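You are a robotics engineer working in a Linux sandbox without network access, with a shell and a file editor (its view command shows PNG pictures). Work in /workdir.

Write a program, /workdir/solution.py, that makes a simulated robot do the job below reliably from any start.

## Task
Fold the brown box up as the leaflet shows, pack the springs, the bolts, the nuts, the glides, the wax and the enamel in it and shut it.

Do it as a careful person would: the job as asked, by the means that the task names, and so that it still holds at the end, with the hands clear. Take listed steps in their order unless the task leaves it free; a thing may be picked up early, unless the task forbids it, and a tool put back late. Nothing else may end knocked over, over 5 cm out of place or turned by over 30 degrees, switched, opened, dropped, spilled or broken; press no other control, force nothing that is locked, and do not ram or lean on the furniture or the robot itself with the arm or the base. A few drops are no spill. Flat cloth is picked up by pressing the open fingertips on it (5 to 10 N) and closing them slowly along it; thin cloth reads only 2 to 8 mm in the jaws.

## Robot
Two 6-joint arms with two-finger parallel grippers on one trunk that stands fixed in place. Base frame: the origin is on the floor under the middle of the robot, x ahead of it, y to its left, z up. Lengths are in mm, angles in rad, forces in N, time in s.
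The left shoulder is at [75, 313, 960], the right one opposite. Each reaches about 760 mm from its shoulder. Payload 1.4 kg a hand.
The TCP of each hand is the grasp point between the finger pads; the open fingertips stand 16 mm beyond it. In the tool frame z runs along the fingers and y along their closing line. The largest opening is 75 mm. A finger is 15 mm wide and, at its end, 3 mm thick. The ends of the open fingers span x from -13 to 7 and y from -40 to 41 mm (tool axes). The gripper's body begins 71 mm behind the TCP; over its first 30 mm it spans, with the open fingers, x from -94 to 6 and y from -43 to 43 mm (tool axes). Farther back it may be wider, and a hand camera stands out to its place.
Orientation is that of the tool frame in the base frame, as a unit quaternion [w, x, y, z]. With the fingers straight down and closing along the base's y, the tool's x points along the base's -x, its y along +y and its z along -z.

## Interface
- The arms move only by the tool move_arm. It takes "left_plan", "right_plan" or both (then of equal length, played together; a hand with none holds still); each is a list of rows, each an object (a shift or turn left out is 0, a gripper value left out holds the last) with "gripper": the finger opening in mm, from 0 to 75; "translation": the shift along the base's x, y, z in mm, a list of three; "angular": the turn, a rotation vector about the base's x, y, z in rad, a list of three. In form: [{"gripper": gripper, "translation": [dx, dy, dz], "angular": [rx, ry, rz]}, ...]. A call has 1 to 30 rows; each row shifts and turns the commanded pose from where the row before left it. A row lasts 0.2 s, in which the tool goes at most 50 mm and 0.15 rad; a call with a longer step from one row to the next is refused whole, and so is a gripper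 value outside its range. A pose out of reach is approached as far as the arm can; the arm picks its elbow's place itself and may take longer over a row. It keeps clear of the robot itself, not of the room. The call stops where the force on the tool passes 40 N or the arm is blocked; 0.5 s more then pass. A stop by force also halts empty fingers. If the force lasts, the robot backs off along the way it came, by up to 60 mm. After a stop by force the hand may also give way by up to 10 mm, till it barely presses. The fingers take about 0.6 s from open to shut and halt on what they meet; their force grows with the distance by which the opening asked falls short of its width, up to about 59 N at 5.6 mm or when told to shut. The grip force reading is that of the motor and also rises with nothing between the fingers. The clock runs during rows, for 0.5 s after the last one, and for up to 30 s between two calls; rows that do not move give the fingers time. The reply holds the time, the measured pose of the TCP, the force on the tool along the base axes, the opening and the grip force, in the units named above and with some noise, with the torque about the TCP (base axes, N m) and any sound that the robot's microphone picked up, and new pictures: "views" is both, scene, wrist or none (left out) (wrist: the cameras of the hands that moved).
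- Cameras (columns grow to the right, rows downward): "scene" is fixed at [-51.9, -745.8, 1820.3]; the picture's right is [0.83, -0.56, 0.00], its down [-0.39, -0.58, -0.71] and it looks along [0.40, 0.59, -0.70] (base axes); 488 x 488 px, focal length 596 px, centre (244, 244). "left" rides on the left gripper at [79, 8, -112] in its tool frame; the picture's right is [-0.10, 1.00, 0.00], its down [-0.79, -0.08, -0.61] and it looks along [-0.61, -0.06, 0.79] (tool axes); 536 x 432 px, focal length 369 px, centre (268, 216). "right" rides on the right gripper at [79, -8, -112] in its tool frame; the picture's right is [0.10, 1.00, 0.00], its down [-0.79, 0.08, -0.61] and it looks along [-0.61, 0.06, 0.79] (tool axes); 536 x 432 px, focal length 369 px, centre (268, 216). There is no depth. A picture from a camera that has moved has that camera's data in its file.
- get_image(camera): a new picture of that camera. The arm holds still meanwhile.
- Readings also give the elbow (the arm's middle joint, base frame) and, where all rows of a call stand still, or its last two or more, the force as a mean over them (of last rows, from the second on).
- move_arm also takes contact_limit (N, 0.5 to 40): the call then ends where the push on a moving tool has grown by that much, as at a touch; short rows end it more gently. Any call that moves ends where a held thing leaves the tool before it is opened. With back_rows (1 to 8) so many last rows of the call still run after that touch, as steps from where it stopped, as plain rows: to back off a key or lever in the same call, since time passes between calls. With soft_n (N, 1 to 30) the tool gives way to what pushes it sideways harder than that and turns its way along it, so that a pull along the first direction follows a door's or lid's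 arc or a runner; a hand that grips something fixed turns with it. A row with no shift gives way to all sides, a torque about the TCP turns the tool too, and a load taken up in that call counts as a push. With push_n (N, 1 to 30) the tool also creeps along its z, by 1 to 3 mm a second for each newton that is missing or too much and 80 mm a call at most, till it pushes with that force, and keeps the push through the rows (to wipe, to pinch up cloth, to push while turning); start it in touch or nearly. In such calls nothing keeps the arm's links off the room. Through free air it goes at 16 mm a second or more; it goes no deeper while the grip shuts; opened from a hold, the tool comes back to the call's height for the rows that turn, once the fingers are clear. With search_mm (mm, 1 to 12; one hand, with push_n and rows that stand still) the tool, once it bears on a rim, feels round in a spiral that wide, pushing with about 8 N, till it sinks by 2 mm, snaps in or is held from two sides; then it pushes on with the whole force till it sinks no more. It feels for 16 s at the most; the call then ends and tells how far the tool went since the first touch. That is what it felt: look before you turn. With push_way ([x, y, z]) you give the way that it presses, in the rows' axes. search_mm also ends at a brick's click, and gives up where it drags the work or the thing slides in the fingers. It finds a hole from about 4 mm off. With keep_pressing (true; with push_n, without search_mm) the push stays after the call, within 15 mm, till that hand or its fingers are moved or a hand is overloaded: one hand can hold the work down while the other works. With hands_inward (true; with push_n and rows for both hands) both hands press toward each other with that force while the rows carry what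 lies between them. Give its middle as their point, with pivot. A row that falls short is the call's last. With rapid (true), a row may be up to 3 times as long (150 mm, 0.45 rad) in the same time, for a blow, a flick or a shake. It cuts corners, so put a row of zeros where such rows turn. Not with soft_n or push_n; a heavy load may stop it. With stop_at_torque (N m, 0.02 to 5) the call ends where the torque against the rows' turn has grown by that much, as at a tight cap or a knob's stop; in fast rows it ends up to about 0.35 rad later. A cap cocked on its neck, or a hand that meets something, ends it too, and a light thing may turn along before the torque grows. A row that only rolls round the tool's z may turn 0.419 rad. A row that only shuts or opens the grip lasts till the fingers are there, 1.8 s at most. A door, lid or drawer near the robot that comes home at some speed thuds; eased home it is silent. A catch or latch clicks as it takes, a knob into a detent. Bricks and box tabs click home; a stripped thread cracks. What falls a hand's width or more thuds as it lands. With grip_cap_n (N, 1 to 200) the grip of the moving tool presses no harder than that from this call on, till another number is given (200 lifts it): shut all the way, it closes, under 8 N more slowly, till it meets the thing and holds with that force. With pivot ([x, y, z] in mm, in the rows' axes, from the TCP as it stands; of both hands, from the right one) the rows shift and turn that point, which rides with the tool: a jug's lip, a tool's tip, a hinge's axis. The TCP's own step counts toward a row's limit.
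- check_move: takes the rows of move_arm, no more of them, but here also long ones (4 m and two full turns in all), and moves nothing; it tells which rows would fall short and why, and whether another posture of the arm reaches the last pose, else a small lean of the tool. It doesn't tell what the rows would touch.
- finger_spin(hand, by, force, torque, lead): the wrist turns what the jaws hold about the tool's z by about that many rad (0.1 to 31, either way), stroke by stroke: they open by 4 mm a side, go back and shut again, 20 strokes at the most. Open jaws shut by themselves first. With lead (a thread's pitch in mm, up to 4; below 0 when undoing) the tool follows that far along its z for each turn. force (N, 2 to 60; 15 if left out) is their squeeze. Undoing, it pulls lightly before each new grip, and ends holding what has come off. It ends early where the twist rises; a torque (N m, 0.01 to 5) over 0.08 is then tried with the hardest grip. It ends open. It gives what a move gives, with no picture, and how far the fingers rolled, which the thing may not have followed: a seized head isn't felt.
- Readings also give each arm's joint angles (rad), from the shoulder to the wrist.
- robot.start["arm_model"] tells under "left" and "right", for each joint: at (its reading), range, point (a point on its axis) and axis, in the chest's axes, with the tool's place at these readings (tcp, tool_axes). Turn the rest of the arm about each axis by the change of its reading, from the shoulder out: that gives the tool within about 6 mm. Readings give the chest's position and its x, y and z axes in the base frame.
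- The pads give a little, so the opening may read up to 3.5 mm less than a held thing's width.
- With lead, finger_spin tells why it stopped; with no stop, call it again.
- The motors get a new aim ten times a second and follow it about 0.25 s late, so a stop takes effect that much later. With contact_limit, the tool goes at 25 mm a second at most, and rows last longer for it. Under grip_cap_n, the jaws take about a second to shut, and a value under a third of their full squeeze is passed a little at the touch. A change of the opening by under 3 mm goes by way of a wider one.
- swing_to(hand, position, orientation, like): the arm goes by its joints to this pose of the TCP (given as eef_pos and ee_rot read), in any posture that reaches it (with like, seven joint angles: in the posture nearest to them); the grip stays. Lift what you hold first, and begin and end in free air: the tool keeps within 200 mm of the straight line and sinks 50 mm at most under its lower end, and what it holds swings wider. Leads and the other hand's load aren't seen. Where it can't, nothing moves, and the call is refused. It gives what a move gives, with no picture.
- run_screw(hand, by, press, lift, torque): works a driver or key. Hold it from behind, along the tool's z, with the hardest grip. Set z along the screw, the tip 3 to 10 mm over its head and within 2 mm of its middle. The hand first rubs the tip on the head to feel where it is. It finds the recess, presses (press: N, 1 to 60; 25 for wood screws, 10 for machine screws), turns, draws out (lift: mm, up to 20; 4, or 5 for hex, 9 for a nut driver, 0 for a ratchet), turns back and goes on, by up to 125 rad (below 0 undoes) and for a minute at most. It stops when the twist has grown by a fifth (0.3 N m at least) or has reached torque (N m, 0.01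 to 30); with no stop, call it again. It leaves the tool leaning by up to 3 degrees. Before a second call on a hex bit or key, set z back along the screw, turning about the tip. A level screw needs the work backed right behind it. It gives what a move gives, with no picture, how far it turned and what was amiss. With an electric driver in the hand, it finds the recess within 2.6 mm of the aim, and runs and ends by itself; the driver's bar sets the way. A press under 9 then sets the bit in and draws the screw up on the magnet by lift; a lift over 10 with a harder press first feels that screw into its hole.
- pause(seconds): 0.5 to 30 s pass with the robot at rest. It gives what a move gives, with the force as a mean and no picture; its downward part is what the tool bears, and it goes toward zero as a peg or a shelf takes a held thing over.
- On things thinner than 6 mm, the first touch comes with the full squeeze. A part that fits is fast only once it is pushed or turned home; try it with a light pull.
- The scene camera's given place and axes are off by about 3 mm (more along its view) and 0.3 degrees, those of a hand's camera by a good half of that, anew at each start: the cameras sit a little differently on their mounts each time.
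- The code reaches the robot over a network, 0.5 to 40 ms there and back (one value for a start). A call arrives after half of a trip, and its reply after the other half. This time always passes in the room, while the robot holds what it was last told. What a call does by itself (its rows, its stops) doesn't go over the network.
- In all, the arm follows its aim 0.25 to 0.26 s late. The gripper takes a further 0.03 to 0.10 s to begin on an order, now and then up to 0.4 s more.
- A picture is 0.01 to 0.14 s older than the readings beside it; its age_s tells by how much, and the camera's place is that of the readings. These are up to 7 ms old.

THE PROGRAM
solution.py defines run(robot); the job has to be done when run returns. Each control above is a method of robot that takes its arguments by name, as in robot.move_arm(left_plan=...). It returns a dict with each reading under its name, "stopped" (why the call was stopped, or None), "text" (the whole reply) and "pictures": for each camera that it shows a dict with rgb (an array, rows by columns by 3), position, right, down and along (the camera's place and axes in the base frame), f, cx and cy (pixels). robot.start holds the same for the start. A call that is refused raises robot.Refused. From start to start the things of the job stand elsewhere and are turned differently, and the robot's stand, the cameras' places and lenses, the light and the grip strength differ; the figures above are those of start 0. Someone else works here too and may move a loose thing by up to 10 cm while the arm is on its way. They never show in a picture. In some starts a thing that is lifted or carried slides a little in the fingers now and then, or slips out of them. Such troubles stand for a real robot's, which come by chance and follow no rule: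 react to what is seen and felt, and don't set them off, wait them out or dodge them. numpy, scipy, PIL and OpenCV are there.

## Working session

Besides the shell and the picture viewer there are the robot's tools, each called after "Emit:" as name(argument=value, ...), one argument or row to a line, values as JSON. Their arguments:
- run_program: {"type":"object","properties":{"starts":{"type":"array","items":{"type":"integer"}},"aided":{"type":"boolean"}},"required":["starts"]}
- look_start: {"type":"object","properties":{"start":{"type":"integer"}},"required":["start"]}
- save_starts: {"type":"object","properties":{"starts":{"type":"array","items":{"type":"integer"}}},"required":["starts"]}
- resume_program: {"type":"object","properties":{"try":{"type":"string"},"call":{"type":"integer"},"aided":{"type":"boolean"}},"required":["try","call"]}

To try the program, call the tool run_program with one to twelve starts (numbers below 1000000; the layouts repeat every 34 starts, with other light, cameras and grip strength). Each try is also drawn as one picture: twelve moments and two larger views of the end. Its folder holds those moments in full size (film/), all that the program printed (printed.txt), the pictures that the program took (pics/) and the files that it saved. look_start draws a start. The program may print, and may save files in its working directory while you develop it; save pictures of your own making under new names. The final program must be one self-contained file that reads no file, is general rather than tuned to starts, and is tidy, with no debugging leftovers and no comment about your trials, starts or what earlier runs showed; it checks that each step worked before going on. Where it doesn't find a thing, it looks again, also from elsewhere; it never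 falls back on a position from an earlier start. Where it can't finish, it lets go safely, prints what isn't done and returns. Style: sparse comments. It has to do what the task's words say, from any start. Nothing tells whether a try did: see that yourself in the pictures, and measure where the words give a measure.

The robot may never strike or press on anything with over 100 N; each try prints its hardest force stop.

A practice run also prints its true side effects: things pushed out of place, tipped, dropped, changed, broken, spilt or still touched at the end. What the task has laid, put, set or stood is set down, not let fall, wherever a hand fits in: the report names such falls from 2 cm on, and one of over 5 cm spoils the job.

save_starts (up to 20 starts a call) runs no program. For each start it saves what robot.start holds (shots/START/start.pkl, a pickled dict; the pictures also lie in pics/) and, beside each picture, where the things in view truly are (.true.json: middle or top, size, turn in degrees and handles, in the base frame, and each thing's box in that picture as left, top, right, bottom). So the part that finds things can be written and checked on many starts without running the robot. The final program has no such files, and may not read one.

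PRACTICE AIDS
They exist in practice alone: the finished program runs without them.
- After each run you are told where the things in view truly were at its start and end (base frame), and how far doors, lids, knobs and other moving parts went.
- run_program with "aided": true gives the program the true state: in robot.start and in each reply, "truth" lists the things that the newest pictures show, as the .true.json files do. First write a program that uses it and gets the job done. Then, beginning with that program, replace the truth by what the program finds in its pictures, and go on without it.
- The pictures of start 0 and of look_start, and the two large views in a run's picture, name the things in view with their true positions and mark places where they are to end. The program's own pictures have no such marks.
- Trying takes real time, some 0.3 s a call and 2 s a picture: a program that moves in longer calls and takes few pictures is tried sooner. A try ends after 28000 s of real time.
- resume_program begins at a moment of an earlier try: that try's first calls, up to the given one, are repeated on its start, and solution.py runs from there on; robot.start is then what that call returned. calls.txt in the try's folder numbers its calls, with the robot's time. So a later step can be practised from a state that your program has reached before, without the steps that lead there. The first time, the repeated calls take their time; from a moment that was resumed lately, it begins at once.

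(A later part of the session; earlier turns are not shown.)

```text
   fit enamel 2 [ 280.8 -153.7  756.1] tilt 25 misfit 0.12
23  springs None [530.0, 480.0, 755.0]
23  bolts true [-59. 365.   6.] err [ 1.7  1.2 -0.4] yaw -0 tilt 16/13
23  nuts true [-167.  222.    9.] err [ 1.8 -0.4  0.4] yaw -3 tilt 0/0
23  glides true [  30. -471.   10.] err [ 1.9 -0.6 -2.2] yaw -4 tilt 8/0
23  wax true [ -86. -543.   -2.] err [ 0.1 -0.4  0.4] yaw -0 tilt 1/0
23  enamel true [-184. -256.    4.] err [-0.4  0.9  1.1] yaw -0 tilt 25/25
24 look 140 moved [0. 0.] err [0.9 0.7] -0.1 tilt 0 {} OFF {} NEW {}
   fit bolts 1 [410.3 469.1 756.6] tilt 11 misfit 1.09
25 close bolts true [-59. 365.   6.] err [ 2.6  3.  -0.4] yaw 4 tilt 11/13
   fit nuts 1 [300.6 322.5 758.8] tilt 1 misfit 0.35
26 close nuts true [-167.  222.    9.] err [ 1.2 -0.9 -1.2] yaw -2 tilt 1/0
   fit glides 1 [ 496.8 -371.1  756.9] tilt 1 misfit 0.31
28 close glides true [  30. -471.   10.] err [ 2.  -1.1 -4.1] yaw 0 tilt 1/0
   fit wax 1 [ 381.  -442.8  749.2] tilt 1 misfit 0.11
29 close wax true [ -86. -543.   -2.] err [ 2.4 -1.   0.2] yaw -0 tilt 1/0
   fit enamel 1 [ 280.5 -152.8  749.5] tilt 0 misfit 0.73
30 close enamel true [-184. -256.    4.] err [-0.7  1.7 -5.5] yaw 0 tilt 0/25

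start 14: the program ran to its end; ended at 134 s after 31 calls; force stops 0; side effects: none; picture: runs/052_start14/film.png
truly, at the start (base frame, mm): brown box middle [449.0, 136.0, 752.0], turned 180.0 degrees; springs middle [632.0, 454.0, 756.0], turned -84.0 degrees; brown box inside top [449.0, 135.0, 754.0], turned 180.0 degrees; bolts middle [344.0, 516.0, 755.0], turned -26.0 degrees; nuts middle [432.0, 396.0, 760.0], turned 150.0 degrees; glides middle [475.0, -449.0, 750.0], turned -178.0 degrees; wax middle [383.0, -284.0, 760.0], turned 105.0 degrees; enamel middle [564.0, -443.0, 749.0], turned 119.0 degrees; brown box right front ear middle [322.0, 259.0, 752.0], turned to -0.0 degrees (shut 90.0, open 0.0); brown box inner wall middle [450.0, 319.0, 752.0], turned to 0.0 degrees (shut 90.0, open 0.0); brown box wall top middle [450.0, 290.0, 752.0], turned to 0.0 degrees (shut 90.0, open 0.0); brown box lid flap middle [448.0, -218.0, 752.0], turned to 0.0 degrees (shut 90.0, open 0.0); brown box front wall middle [450.0, 260.0, 752.0], turned to -0.0 degrees (shut 90.0, open 0.0); brown box right lid wing middle [331.0, -108.0, 752.0], turned to 0.0 degrees (shut 90.0, open 0.0); brown box right side middle [321.0, 137.0, 752.0], turned to 0.0 degrees (shut 90.0, open 0.0); brown box lid middle [449.0, -105.0, 752.0], turned to 0.0 degrees (shut 90.0, open 0.0)
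truly, at the end (base frame, mm): brown box middle [449.0, 136.0, 752.0], turned 180.0 degrees; springs middle [632.0, 454.0, 756.0], turned -84.0 degrees; brown box inside top [449.0, 135.0, 754.0], turned 180.0 degrees; bolts middle [344.0, 516.0, 755.0], turned -26.0 degrees; nuts middle [432.0, 396.0, 760.0], turned 150.0 degrees; wax middle [383.0, -284.0, 760.0], turned 105.0 degrees; enamel middle [564.0, -443.0, 749.0], turned 119.0 degrees; brown box lid flap middle [448.0, -218.0, 752.0], turned to 0.0 degrees (shut 90.0, open 0.0); brown box inner wall middle [450.0, 319.0, 752.0], turned to 0.0 degrees (shut 90.0, open 0.0); brown box right front ear middle [322.0, 259.0, 752.0], turned to -0.0 degrees (shut 90.0, open 0.0); brown box wall top middle [450.0, 290.0, 752.0], turned to 0.0 degrees (shut 90.0, open 0.0); brown box front wall middle [450.0, 260.0, 752.0], turned to -0.0 degrees (shut 90.0, open 0.0); brown box left lid wing middle [566.0, -109.0, 752.0], turned to 0.0 degrees (shut 90.0, open 0.0); brown box lid middle [449.0, -105.0, 752.0], turned to 0.0 degrees (shut 90.0, open 0.0); brown box right lid wing middle [331.0, -108.0, 752.0], turned to 0.0 degrees (shut 90.0, open 0.0); brown box right side middle [321.0, 137.0, 752.0], turned to 0.0 degrees (shut 90.0, open 0.0)
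truly, parts that move: brown box right front ear turns from 90 (shut) to 0 (open) degrees: -0 at the start, -0 to -0 on the way, -0 at the end; brown box inner wall turns from 90 (shut) to 0 (open) degrees: 0 at the start, 0 to 0 on the way, 0 at the end; brown box wall top turns from 90 (shut) to 0 (open) degrees: 0 at the start, 0 to 0 on the way, 0 at the end; brown box lid flap turns from 90 (shut) to 0 (open) degrees: 0 at the start, 0 to 0 on the way, 0 at the end; brown box front wall turns from 90 (shut) to 0 (open) degrees: -0 at the start, -0 to -0 on the way, -0 at the end; brown box right lid wing turns from 90 (shut) to 0 (open) degrees: 0 at the start, 0 to 0 on the way, 0 at the end; brown box right side turns from 90 (shut) to 0 (open) degrees: 0 at the start, 0 to 0 on the way, 0 at the end; brown box lid turns from 90 (shut) to 0 (open) degrees: 0 at the start, 0 to 0 on the way, 0 at the end
.   0. ] [-0.3 -0.1  0.3 -0. ]
  cal 0 ['147/3.7', '173/3.1', '173/2.0', '215/1.2', '174/1.4', '195/2.3', '186/4.9', '98/8.8', '57/5.0'] [-0.  -0.3 -0.2  0.6 -1.1  1.8  7.9  8.3 -0.4 -0.1 -0.5  0.   3.   0.4 -0.2  0.1 -0.   0. ] [-0.3 -0.1  0.3 -0. ]
  cal 9 ['126/2.3', '127/2.6', '144/0.8', '217/1.8', '161/2.5', '175/2.3'] [-0.2 -0.6 -1.   0.9 -1.8  1.1  2.7  2.4 -5.3  0.  -0.4 -0.5 -2.5 -0.9 -0.3  0.1 -0.3  0.1] [-0.4 -0.3  0.3  0.2]
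  cal 1.5 ['129/2.3', '125/2.4', '144/1.5', '217/3.3', '154/1.6', '170/3.2', '162/2.3', '72/2.4', '84/1.9'] [-0.2 -0.4 -0.7  0.3 -1.9  1.   1.8  2.  -1.6 -0.2 -0.4 -0.5 -2.4 -0.9 -0.2  0.1 -0.4  0.1] [-0.4 -0.2  0.4  0.2]
  cal 0 ['129/2.3', '125/2.2', '144/1.8', '217/4.0', '155/1.5', '170/3.7', '162/1.9', '74/1.8', '84/1.6'] [-0.2 -0.3 -0.6  0.2 -1.9  1.   2.   1.5 -1.2 -0.1 -0.4 -0.5 -2.5 -0.9 -0.1  0.1 -0.3  0.1] [-0.5 -0.2  0.5  0.2]
   fit springs 3 [636.2 458.9 752.6] tilt 19 misfit 0.82
   fit bolts 2 [346.7 520.8 755.4] tilt 12 misfit 0.19
   fit nuts 3 [437.9 400.4 757.9] tilt 5 misfit 0.30
   fit glides 3 [ 476.  -444.9  750.2] tilt 2 misfit 0.14
   fit wax 2 [ 386.3 -280.   758.5] tilt 9 misfit 0.22
   fit enamel 2 [ 564.  -439.8  749.7] tilt 2 misfit 0.14
23  springs true [183. 318.   5.] err [-0.4  2.1 -3.4] yaw -1 tilt 19/16
23  bolts true [-105.  380.    4.] err [-2.2  0.2  0.4] yaw -5 tilt 12/18
23  nuts true [-17. 260.   9.] err [ 1.7  0.4 -2.1] yaw 0 tilt 5/0
23  glides true [  26. -585.   -1.] err [2.1 0.4 0.2] yaw 1 tilt 2/0
23  wax true [ -66. -420.    9.] err [ 3.4 -0.3 -1.5] yaw -0 tilt 9/0
23  enamel true [ 115. -579.   -2.] err [ 1.1 -0.1  0.7] yaw 0 tilt 2/0
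24 look 134 moved [0. 0.] err [0.5 0.6] -0.0 tilt 0 {} OFF {} NEW {}
   fit springs 1 [628.8 457.5 761. ] tilt 21 misfit 0.58
25 close springs true [183. 318.   5.] err [-7.8  0.7  5. ] yaw 1 tilt 21/16
   fit bolts 1 [350.  519.  749.8] tilt 0 misfit 0.27
26 close bolts true [-105.  380.    4.] err [ 1.1 -1.6 -5.2] yaw -1 tilt 0/18
   fit nuts 1 [439.  400.1 755.2] tilt 2 misfit 0.45
27 close nuts true [-17. 260.   9.] err [ 2.8  0.1 -4.8] yaw -1 tilt 2/0
   fit glides 1 [ 477.8 -444.5  748.5] tilt 1 misfit 0.17
29 close glides true [  26. -585.   -1.] err [ 3.9  0.7 -1.5] yaw 1 tilt 1/0
   fit wax 1 [ 386.7 -279.3  759.9] tilt 9 misfit 0.19
30 close wax true [ -66. -420.    9.] err [ 3.8  0.3 -0.1] yaw 0 tilt 9/0
   fit enamel 1 [ 565.  -438.3  749. ] tilt 1 misfit 0.11
31 close enamel true [ 115. -579.   -2.] err [2.1 1.5 0. ] yaw 0 tilt 1/0

start 16: the program ran to its end; ended at 137 s after 31 calls; force stops 0; side effects: none; picture: runs/052_start16/film.png
truly, at the start (base frame, mm): brown box middle [410.0, 52.0, 752.0], turned -180.0 degrees; springs middle [384.0, 416.0, 755.0], turned 6.0 degrees; brown box inside top [410.0, 50.0, 754.0], turned -180.0 degrees; bolts middle [283.0, 342.0, 761.0], turned -69.0 degrees; nuts middle [542.0, 397.0, 760.0], turned -100.0 degrees; glides middle [514.0, -391.0, 761.0], turned 158.0 degrees; wax middle [258.0, -485.0, 749.0], turned -131.0 degrees; enamel middle [232.0, -373.0, 757.0], turned -51.0 degrees; brown box right lid wing middle [292.0, -193.0, 752.0], turned to 0.0 degrees (shut 90.0, open 0.0); brown box right back ear middle [282.0, -71.0, 752.0], turned to 0.0 degrees (shut 90.0, open 0.0); brown box lid middle [410.0, -190.0, 752.0], turned to 0.0 degrees (shut 90.0, open 0.0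); brown box back wall middle [410.0, -72.0, 752.0], turned to -0.0 degrees (shut 90.0, open 0.0); brown box right side middle [282.0, 52.0, 752.0], turned to 0.0 degrees (shut 90.0, open 0.0); packing board middle [410.0, -30.0, 745.0], turned -90.0 degrees; brown box right front ear middle [282.0, 174.0, 752.0], turned to -0.0 degrees (shut 90.0, open 0.0); brown box lid flap middle [410.0, -303.0, 752.0], turned to 0.0 degrees (shut 90.0, open 0.0)
truly, at the end (base frame, mm): brown box middle [410.0, 52.0, 752.0], turned -180.0 degrees; springs middle [384.0, 416.0, 755.0], turned 6.0 degrees; brown box inside top [410.0, 50.0, 754.0], turned -180.0 degrees; bolts middle [283.0, 342.0, 761.0], turned -69.0 degrees; nuts middle [542.0, 397.0, 760.0], turned -100.0 degrees; glides middle [514.0, -391.0, 761.0], turned 158.0 degrees; wax middle [258.0, -485.0, 749.0], turned -131.0 degrees; enamel middle [232.0, -373.0, 757.0], turned -51.0 degrees; brown box right lid wing middle [292.0, -193.0, 752.0], turned to 0.0 degrees (shut 90.0, open 0.0); brown box lid flap middle [410.0, -303.0, 752.0], turned to 0.0 degrees (shut 90.0, open 0.0); brown box lid middle [410.0, -190.0, 752.0], turned to 0.0 degrees (shut 90.0, open 0.0); brown box right back ear middle [282.0, -71.0, 752.0], turned to 0.0 degrees (shut 90.0, open 0.0); brown box inner wall middle [410.0, 234.0, 752.0], turned to 0.0 degrees (shut 90.0, open 0.0); brown box left lid wing middle [528.0, -193.0, 752.0], turned to 0.0 degrees (shut 90.0, open 0.0); brown box back wall middle [410.0, -72.0, 752.0], turned to -0.0 degrees (shut 90.0, open 0.0); brown box wall top middle [410.0, 205.0, 752.0], turned to -0.0 degrees (shut 90.0, open 0.0)
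truly, parts that move: brown box right lid wing turns from 90 (shut) to 0 (open) degrees: 0 at the start, 0 to 0 on the way, 0 at the end; brown box right back ear turns from 90 (shut) to 0 (open) degrees: 0 at the start, 0 to 0 on the way, 0 at the end; brown box lid turns from 90 (shut) to 0 (open) degrees: 0 at the start, 0 to 0 on the way, 0 at the end; brown box back wall turns from 90 (shut) to 0 (open) degrees: -0 at the start, -0 to -0 on the way, -0 at the end; brown box right side turns from 90 (shut) to 0 (open) degrees: 0 at the start, 0 to 0 on the way, 0 at the end; brown box right front ear turns from 90 (shut) to 0 (open) degrees: -0 at the start, -0 to -0 on the way, -0 at the end; brown box lid flap turns from 90 (shut) to 0 (open) degrees: 0 at the start, 0 to 0 on the way, 0 at the end; brown box left lid wing turns from 90 (shut) to 0 (open) degrees: 0 at the start, 0 to 0 on the way, 0 at the end
 0.1 -0.4  0.3 -2.4  0.3  1.  -1.7 -1.   2.1 -0.  -0.7 -0.3  0.3 -0.2 -1.1 -0.1  0.  -0.1] [-0.3  0.1  0.  -0.1]
  cal 0 ['139/3.0', '148/3.1', '162/2.7', '222/1.1', '197/0.9', '186/3.3', '195/3.5', '81/2.0', '85/4.7'] [ 0.1 -0.3  0.2 -2.3  0.3  1.1 -1.3 -0.6  2.  -0.1 -0.7 -0.3  0.3 -0.3 -1.  -0.1  0.  -0.1] [-0.3  0.1  0.1 -0.1]
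  cal 9 ['120/2.5', '122/1.5', '138/1.2', '216/1.7', '155/2.7', '170/2.6'] [-0.2 -0.3 -0.3  1.8 -1.7 -1.6  9.1 -1.2 -4.7  0.1 -1.2 -0.6 -1.2  1.   4.3 -0.  -0.1 -0. ] [-0.1 -0.1  0.2 -0.2]
  cal 1.5 ['123/2.6', '123/1.4', '140/1.7', '216/3.1', '161/2.0', '176/3.4', '167/2.6', '87/1.8', '82/2.2'] [-0.2  0.4 -0.1  1.  -2.  -1.7  7.7 -1.9 -0.5 -0.  -1.3 -0.7 -1.4  1.   4.6  0.  -0.1 -0. ] [-0.2 -0.1  0.5 -0.2]
  cal 0 ['123/2.3', '125/0.9', '140/2.0', '216/3.8', '160/1.7', '177/4.3', '167/2.1', '88/1.5', '82/2.5'] [-0.2  0.4 -0.2  1.1 -2.  -1.7  7.5 -2.3 -0.5  0.  -1.3 -0.6 -1.4  1.   4.7  0.  -0.1 -0. ] [-0.4 -0.1  0.6 -0.1]
   fit springs 1 [389.9 412.8 755.1] tilt 22 misfit 0.63
   fit bolts 1 [287.3 342.  760.7] tilt 5 misfit 0.60
   fit nuts 3 [546.9 392.3 761.9] tilt 25 misfit 0.60
   fit glides 4 [ 516.2 -394.8  760.8] tilt 9 misfit 0.48
   fit wax 2 [ 257.8 -485.5  754.1] tilt 17 misfit 0.15
   fit enamel 1 [ 229.2 -376.1  756.1] tilt 27 misfit 0.12
23  springs true [-26. 364.   4.] err [ 2.1 -0.4  0.1] yaw 2 tilt 22/15
23  bolts true [-127.  290.   10.] err [ 0.9  2.3 -0.3] yaw 1 tilt 5/0
23  nuts true [132. 345.   9.] err [ 1.2 -1.2  1.9] yaw 6 tilt 25/0
23  glides true [ 104. -443.   10.] err [ 2.1 -0.4 -0.2] yaw 3 tilt 9/0
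23  wax true [-152. -537.   -2.] err [0.1 1.8 5.1] yaw 0 tilt 17/0
23  enamel true [-178. -425.    6.] err [-3.  -1.  -0.9] yaw -0 tilt 27/37
24 look 155 moved [0. 0.] err [0.2 0.8] -0.0 tilt 0 {} OFF {} NEW {}
25 close springs None [384.0, 416.0, 755.0]
   fit bolts 1 [289.3 340.  757.8] tilt 4 misfit 0.62
26 close bolts true [-127.  290.   10.] err [ 2.8  0.3 -3.2] yaw 3 tilt 4/0
   fit nuts 1 [545.1 391.6 766.2] tilt 80 misfit 0.70
27 close nuts true [132. 345.   9.] err [-0.6 -1.9  6.2] yaw 5 tilt 80/0
   fit glides 1 [ 517.5 -393.9  756.9] tilt 5 misfit 0.30
29 close glides true [ 104. -443.   10.] err [ 3.4  0.5 -4.1] yaw -0 tilt 5/0
   fit wax 1 [ 259.7 -487.9  749.1] tilt 2 misfit 0.13
30 close wax true [-152. -537.   -2.] err [ 2.  -0.7  0.1] yaw 0 tilt 2/0
   fit enamel 1 [ 231.3 -374.8  756.8] tilt 31 misfit 0.06
31 close enamel true [-178. -425.    6.] err [-0.9  0.3 -0.2] yaw 0 tilt 31/37

start 17: the program ran to its end; ended at 137 s after 31 calls; force stops 0; side effects: none; picture: runs/052_start17/film.png
truly, at the start (base frame, mm): brown box middle [360.0, 152.0, 752.0], turned -180.0 degrees; springs middle [542.0, 449.0, 757.0], turned 46.0 degrees; brown box inside top [360.0, 150.0, 754.0], turned -180.0 degrees; bolts middle [335.0, 532.0, 755.0], turned -101.0 degrees; nuts middle [397.0, 519.0, 756.0], turned -64.0 degrees; glides middle [202.0, -244.0, 761.0], turned -145.0 degrees; wax middle [380.0, -296.0, 760.0], turned -117.0 degrees; enamel middle [410.0, -394.0, 749.0], turned -58.0 degrees; brown box front wall middle [360.0, 275.0, 752.0], turned to -0.0 degrees (shut 90.0, open 0.0); brown box right lid wing middle [242.0, -93.0, 752.0], turned to 0.0 degrees (shut 90.0, open 0.0); brown box wall top middle [360.0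, 305.0, 752.0], turned to 0.0 degrees (shut 90.0, open 0.0); brown box inner wall middle [360.0, 334.0, 752.0], turned to 0.0 degrees (shut 90.0, open 0.0); brown box lid middle [360.0, -90.0, 752.0], turned to 0.0 degrees (shut 90.0, open 0.0); brown box right back ear middle [232.0, 29.0, 752.0], turned to 0.0 degrees (shut 90.0, open 0.0); brown box right front ear middle [232.0, 274.0, 752.0], turned to -0.0 degrees (shut 90.0, open 0.0); brown box back wall middle [360.0, 28.0, 752.0], turned to -0.0 degrees (shut 90.0, open 0.0)
truly, at the end (base frame, mm): brown box middle [360.0, 152.0, 752.0], turned -180.0 degrees; springs middle [542.0, 449.0, 757.0], turned 46.0 degrees; brown box inside top [360.0, 150.0, 754.0], turned -180.0 degrees; bolts middle [335.0, 532.0, 755.0], turned -101.0 degrees; nuts middle [397.0, 519.0, 756.0], turned -64.0 degrees; glides middle [202.0, -244.0, 761.0], turned -145.0 degrees; wax middle [380.0, -296.0, 760.0], turned -117.0 degrees; enamel middle [410.0, -394.0, 749.0], turned -58.0 degrees; brown box lid flap middle [360.0, -203.0, 752.0], turned to 0.0 degrees (shut 90.0, open 0.0); brown box inner wall middle [360.0, 334.0, 752.0], turned to 0.0 degrees (shut 90.0, open 0.0); brown box wall top middle [360.0, 305.0, 752.0], turned to 0.0 degrees (shut 90.0, open 0.0); brown box front wall middle [360.0, 275.0, 752.0], turned to -0.0 degrees (shut 90.0, open 0.0); brown box right front ear middle [232.0, 274.0, 752.0], turned to -0.0 degrees (shut 90.0, open 0.0); brown box lid middle [360.0, -90.0, 752.0], turned to 0.0 degrees (shut 90.0, open 0.0); brown box left lid wing middle [478.0, -93.0, 752.0], turned to 0.0 degrees (shut 90.0, open 0.0); brown box left front ear middle [488.0, 274.0, 752.0], turned to -0.0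 degrees (shut 90.0, open 0.0)
truly, parts that move: brown box front wall turns from 90 (shut) to 0 (open) degrees: -0 at the start, -0 to -0 on the way, -0 at the end; brown box right lid wing turns from 90 (shut) to 0 (open) degrees: 0 at the start, 0 to 0 on the way, 0 at the end; brown box wall top turns from 90 (shut) to 0 (open) degrees: 0 at the start, 0 to 0 on the way, 0 at the end; brown box inner wall turns from 90 (shut) to 0 (open) degrees: 0 at the start, 0 to 0 on the way, 0 at the end; brown box lid turns from 90 (shut) to 0 (open) degrees: 0 at the start, 0 to 0 on the way, 0 at the end; brown box right back ear turns from 90 (shut) to 0 (open) degrees: 0 at the start, 0 to 0 on the way, 0 at the end; brown box right front ear turns from 90 (shut) to 0 (open) degrees: -0 at the start, -0 to -0 on the way, -0 at the end; brown box back wall turns from 90 (shut) to 0 (open) degrees: -0 at the start, -0 to -0 on the way, -0 at the end
1.1 -0.1  1.5  0.1  2.5  0.1 -0.1 -0. ] [-0.7 -0.3  0.2 -0. ]
  cal 0 ['147/2.2', '167/2.0', '166/2.2', '203/1.0', '169/1.5', '181/4.1', '175/2.1', '100/3.2', '51/4.4'] [ 0.   0.2  0.  -0.  -0.   2.5 -0.1  3.4 -0.1 -0.1 -1.1 -0.1  1.5  0.   2.5  0.  -0.1 -0. ] [-0.7 -0.3  0.2 -0.1]
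  cal 9 ['127/2.5', '116/1.5', '141/2.1', '210/1.9', '151/2.7', '157/1.0'] [ 0.  -0.3 -0.3  3.5  1.4  1.2 10.4  5.  -5.   0.  -0.9  0.1 -2.8 -1.9  3.1  0.1 -0.1  0. ] [-0.1 -0.   0.3 -0.4]
  cal 1.5 ['130/3.1', '119/1.4', '140/2.9', '208/3.0', '152/1.6', '161/1.4', '137/3.1', '61/2.3', '86/1.8'] [ 0.1  0.1 -0.1  3.   1.3  1.3 10.7  3.7 -2.1 -0.  -1.   0.2 -2.7 -1.9  3.3  0.1 -0.2  0. ] [-0.2 -0.1  0.5 -0.3]
  cal 0 ['129/3.0', '119/1.4', '140/3.1', '208/3.5', '153/1.4', '161/1.7', '138/2.9', '61/2.2', '86/1.8'] [ 0.1  0.1 -0.1  3.   1.3  1.2 10.8  3.5 -2.4 -0.  -1.1  0.2 -2.8 -1.9  3.3  0.1 -0.2  0. ] [-0.2 -0.   0.5 -0.3]
   fit springs 2 [539.5 452.2 754.3] tilt 11 misfit 0.65
   fit bolts 2 [329.5 534.5 755.2] tilt 12 misfit 0.34
   fit nuts 3 [396.1 521.9 752.3] tilt 18 misfit 0.62
   fit glides 1 [ 192.1 -244.9  760.9] tilt 1 misfit 0.60
   fit wax 3 [ 375.5 -294.9  760.3] tilt 1 misfit 0.35
   fit enamel 2 [ 405.5 -393.3  749.3] tilt 2 misfit 0.08
23  springs true [182. 297.   6.] err [ 1.2  2.4 -2.7] yaw 0 tilt 11/10
23  bolts true [-25. 380.   4.] err [-1.9  1.4  0.2] yaw 5 tilt 12/11
23  nuts true [ 37. 367.   5.] err [ 2.7  1.8 -3.7] yaw -3 tilt 18/15
23  glides true [-158. -396.   10.] err [-5.  -2.3 -0.1] yaw -11 tilt 1/0
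23  wax true [  20. -448.    9.] err [0.4 0.  0.3] yaw 0 tilt 1/0
23  enamel true [  50. -546.   -2.] err [ 0.7 -0.4  0.3] yaw 0 tilt 2/0
24 look 104 moved [0. 0.] err [0.2 0.3] -0.0 tilt 0 {} OFF {} NEW {}
   fit springs 1 [529.2 454.8 759.2] tilt 18 misfit 3.47
25 close springs None [542.0, 449.0, 757.0]
   fit bolts 1 [332.2 533.3 750. ] tilt 0 misfit 0.07
26 close bolts true [-25. 380.   4.] err [ 0.9  0.1 -5. ] yaw -0 tilt 0/11
   fit nuts 1 [396.2 521.  748.9] tilt 1 misfit 0.34
27 close nuts true [ 37. 367.   5.] err [ 2.8  0.9 -7.1] yaw 4 tilt 1/15
   fit glides 1 [ 197.8 -243.4  759.5] tilt 2 misfit 0.32
29 close glides true [-158. -396.   10.] err [ 0.7 -0.8 -1.5] yaw 1 tilt 2/0
   fit wax 1 [ 376.9 -294.6  759.6] tilt 12 misfit 0.26
30 close wax true [  20. -448.    9.] err [ 1.8  0.3 -0.4] yaw -0 tilt 12/0
   fit enamel 1 [ 406.1 -391.8  749.3] tilt 2 misfit 0.14
31 close enamel true [  50. -546.   -2.] err [1.2 1.1 0.3] yaw -0 tilt 2/0

start 18: the program ran to its end; ended at 128 s after 30 calls; force stops 0; side effects: none; picture: runs/052_start18/film.png
truly, at the start (base frame, mm): brown box middle [497.0, 150.0, 752.0], turned -178.0 degrees; springs middle [640.0, 472.0, 759.0], turned -81.0 degrees; brown box inside top [497.0, 148.0, 754.0], turned -178.0 degrees; bolts middle [437.0, 532.0, 750.0], turned -51.0 degrees; nuts middle [337.0, 477.0, 760.0], turned 125.0 degrees; glides middle [669.0, -364.0, 759.0], turned -178.0 degrees; wax middle [421.0, -295.0, 760.0], turned -10.0 degrees; enamel middle [416.0, -388.0, 749.0], turned -147.0 degrees; brown box right front ear middle [366.0, 269.0, 752.0], turned to -0.0 degrees (shut 90.0, open 0.0); brown box right side middle [369.0, 146.0, 752.0], turned to 0.0 degrees (shut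 90.0, open 0.0); brown box front wall middle [494.0, 273.0, 752.0], turned to -0.0 degrees (shut 90.0, open 0.0); brown box wall top middle [493.0, 303.0, 752.0], turned to 0.0 degrees (shut 90.0, open 0.0); brown box inner wall middle [492.0, 332.0, 752.0], turned to 0.0 degrees (shut 90.0, open 0.0); brown box right back ear middle [373.0, 24.0, 752.0], turned to 0.0 degrees (shut 90.0, open 0.0); packing board middle [499.0, 68.0, 745.0], turned -88.0 degrees; brown box back wall middle [501.0, 27.0, 752.0], turned to -0.0 degrees (shut 90.0, open 0.0)
truly, at the end (base frame, mm): brown box middle [497.0, 150.0, 752.0], turned -178.0 degrees; springs middle [640.0, 472.0, 759.0], turned -81.0 degrees; brown box inside top [497.0, 148.0, 754.0], turned -178.0 degrees; bolts middle [437.0, 532.0, 750.0], turned -51.0 degrees; nuts middle [337.0, 477.0, 760.0], turned 125.0 degrees; glides middle [669.0, -364.0, 759.0], turned -178.0 degrees; wax middle [421.0, -295.0, 760.0], turned -10.0 degrees; enamel middle [416.0, -388.0, 749.0], turned -147.0 degrees; brown box lid flap middle [507.0, -205.0, 752.0], turned to 0.0 degrees (shut 90.0, open 0.0); brown box right front ear middle [366.0, 269.0, 752.0], turned to -0.0 degrees (shut 90.0, open 0.0); brown box right lid wing middle [386.0, -98.0, 752.0], turned to 0.0 degrees (shut 90.0, open 0.0); brown box inner wall middle [492.0, 332.0, 752.0], turned to 0.0 degrees (shut 90.0, open 0.0); brown box lid middle [504.0, -91.0, 752.0], turned to 0.0 degrees (shut 90.0, open 0.0); brown box wall top middle [493.0, 303.0, 752.0], turned to 0.0 degrees (shut 90.0, open 0.0); brown box front wall middle [494.0, 273.0, 752.0], turned to -0.0 degrees (shut 90.0, open 0.0); brown box left lid wing middle [622.0, -92.0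, 752.0], turned to 0.0 degrees (shut 90.0, open 0.0)
truly, parts that move: brown box right front ear turns from 90 (shut) to 0 (open) degrees: -0 at the start, -0 to -0 on the way, -0 at the end; brown box right side turns from 90 (shut) to 0 (open) degrees: 0 at the start, 0 to 0 on the way, 0 at the end; brown box front wall turns from 90 (shut) to 0 (open) degrees: -0 at the start, -0 to -0 on the way, -0 at the end; brown box wall top turns from 90 (shut) to 0 (open) degrees: 0 at the start, 0 to 0 on the way, 0 at the end; brown box inner wall turns from 90 (shut) to 0 (open) degrees: 0 at the start, 0 to 0 on the way, 0 at the end; brown box right back ear turns from 90 (shut) to 0 (open) degrees: 0 at the start, 0 to 0 on the way, 0 at the end; brown box back wall turns from 90 (shut) to 0 (open) degrees: -0 at the start, -0 to -0 on the way, -0 at the end; brown box lid flap turns from 90 (shut) to 0 (open) degrees: 0 at the start, 0 to 0 on the way, 0 at the end
.2', '171/4.7', '174/3.3', '100/3.7', '61/4.0'] [ 0.2 -0.6 -0.3 -3.1  1.8  1.2 -0.   3.2 -1.7 -0.3 -0.8 -0.6 -0.3 -2.2  1.1 -0.1 -0.   0. ] [-0.2 -0.1 -0.2  0.3]
  cal 0 ['142/3.5', '167/3.3', '159/1.7', '206/1.8', '165/2.2', '171/5.6', '166/3.4', '100/4.0', '61/3.8'] [ 0.2 -0.9  0.  -3.3  1.7  1.2  0.4  2.8 -0.1 -0.2 -0.5 -0.6 -0.1 -2.3  1.2 -0.1 -0.1  0. ] [-0.1 -0.1 -0.1  0.2]
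  cal 9 ['144/4.1', '138/2.8', '167/1.0', '215/2.0', '166/1.0', '189/1.9'] [-0.  -0.2 -0.6 -2.6  1.  -1.3 -2.2  6.2 -2.6  0.1 -1.  -0.   1.3  2.3 -3.5 -0.   0.1 -0. ] [-0.1  0.1  0.3  0.1]
  cal 1.5 ['149/3.2', '139/2.6', '165/1.6', '219/2.7', '169/1.3', '181/2.7', '174/1.8', '86/3.2', '88/2.2'] [ 0.  -0.2 -0.2 -2.7  1.  -1.3 -1.   5.9 -2.4  0.1 -1.1  0.   1.4  2.3 -3.5 -0.1  0.1 -0. ] [-0.   0.3  0.3  0.2]
  cal 0 ['149/3.4', '139/2.6', '165/1.5', '220/3.0', '169/1.1', '181/2.6', '174/1.7', '87/3.5', '88/2.2'] [ 0.  -0.2 -0.2 -2.8  1.  -1.3 -0.8  5.4 -1.7  0.1 -1.1  0.1  1.4  2.4 -3.5 -0.   0.1 -0. ] [0.  0.2 0.3 0.2]
   fit springs 4 [654.7 475.8 756.8] tilt 6 misfit 1.43
   fit bolts 2 [451.6 536.9 747.8] tilt 9 misfit 0.42
   fit nuts 1 [351.9 478.4 760.4] tilt 3 misfit 0.38
   fit glides 2 [ 676.9 -363.6  759.4] tilt 37 misfit 0.25
   fit wax 1 [ 432.2 -293.6  759.9] tilt 11 misfit 0.28
   fit enamel 1 [ 425.1 -386.8  749.3] tilt 1 misfit 0.08
23  springs None [640.0, 472.0, 759.0]
23  bolts true [-46.6 383.9  -1. ] err [-1.4  2.8 -2.2] yaw -1 tilt 9/0
23  nuts true [-148.5  332.4    9. ] err [-0.5 -2.   0.4] yaw 2 tilt 3/0
23  glides true [ 154.  -519.7    8. ] err [3.3 1.  0.4] yaw 0 tilt 37/37
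23  wax true [ -91.5 -442.1    9. ] err [ 5.6 -1.2 -0.1] yaw -0 tilt 11/0
23  enamel true [ -99.7 -534.8   -2. ] err [ 4.7 -1.5  0.3] yaw -0 tilt 1/0
24 look 142 moved [0. 0.] err [ 1.1 -0.2] -0.0 tilt 0 {} OFF {} NEW {}
   fit bolts 1 [450.  532.8 749. ] tilt 0 misfit 0.13
25 close bolts true [-46.6 383.9  -1. ] err [-3.1 -1.3 -1. ] yaw -1 tilt 0/0
   fit nuts 1 [350.8 481.5 758.3] tilt 6 misfit 0.40
26 close nuts true [-148.5  332.4    9. ] err [-1.6  1.1 -1.7] yaw 1 tilt 6/0
   fit glides 1 [ 680.4 -364.   757.9] tilt 35 misfit 0.09
28 close glides true [ 154.  -519.7    8. ] err [ 6.8  0.5 -1.1] yaw 0 tilt 35/37
   fit wax 1 [ 433.  -292.4  760. ] tilt 10 misfit 0.23
29 close wax true [ -91.5 -442.1    9. ] err [ 6.5 -0.  -0. ] yaw 0 tilt 10/0
   fit enamel 1 [ 428.3 -387.   749.2] tilt 2 misfit 0.09
30 close enamel true [ -99.7 -534.8   -2. ] err [ 8.  -1.8  0.2] yaw 0 tilt 2/0
```

```bash
cd /workdir/dev; wc -l *.py; cat b.sh; cat p.sh; ls /workdir /workdir/runs | head -120
```

```text
    40 aided.py
   129 bench.py
   124 box.py
     2 cals.py
     5 d1.py
     6 d2.py
    13 d3.py
    42 debug.py
    18 dry.py
    24 exp1.py
    20 exp2.py
     9 exp3.py
    47 exp4.py
    47 exp5.py
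    45 exp6.py
    13 exp7.py
    55 exp8.py
    44 exp9.py
    29 exp_cal.py
    21 exp_grip.py
    79 eyes.py
    85 fit0.py
   122 fold1.py
    24 hand.py
    62 harness.py
   154 items.py
    79 kin.py
    40 lib.py
    15 main.py
     6 mkstate.py
    31 mock.py
    14 mont.py
    92 plan.py
    16 raw.py
    16 rect.py
    40 rig0.py
   128 rig1.py
   163 rig2.py
   214 rig3.py
   181 rigmod.py
   293 see.py
     2 state.py
   461 steps.py
    19 t1.py
     5 t10.py
    22 t11.py
    12 t12.py
     9 t13.py
    20 t14.py
    17 t15.py
     9 t16.py
    13 t17.py
    15 t18.py
    10 t19.py
    38 t2.py
    15 t20.py
    20 t3.py
    36 t4.py
    21 t5.py
    26 t6.py
    40 t7.py
     4 t8.py
    21 t9.py
    25 tools.py
     5 v.py
  3452 total
#!/bin/bash
cd /workdir/dev; python3 mkstate.py "$@"; ./build.sh kin.py state.py rig3.py box.py see.py items.py eyes.py plan.py bench.py debug.py main.py harness.py
#!/bin/bash
cd /workdir/runs; d=$(ls -d ${1:-0}* | tail -1); cut -c1-${2:-170} $d/printed.txt
/workdir:
__pycache__
dev
pics
runs
shots
solution.py
start0

/workdir/runs:
002_start11
003_start11
004_start1
004_start11
005_start11
006_start1
007_start1
008_start1
009_start1
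010_start1
011_start1
012_start1
013_start1
014_start1
015_start1
016_start1
017_start1
018_start1
019_start1
020_start1
021_start1
022_start1
023_start1
024_start1
025_start1
026_start1
027_start1
028_start1
029_start1
030_start1
031_start1
032_start1
033_start1
034_start1
035_start1
036_start1
037_start1
038_start1
039_start1
040_start1
041_start1
042_start1
043_start1
044_start1
045_start1
046_start1
047_start1
048_start1
049_start1
050_start1
051_start1
052_start0
052_start12
052_start13
052_start14
052_start16
052_start17
052_start18
052_start2
052_start3
052_start5
052_start7
052_start9
```

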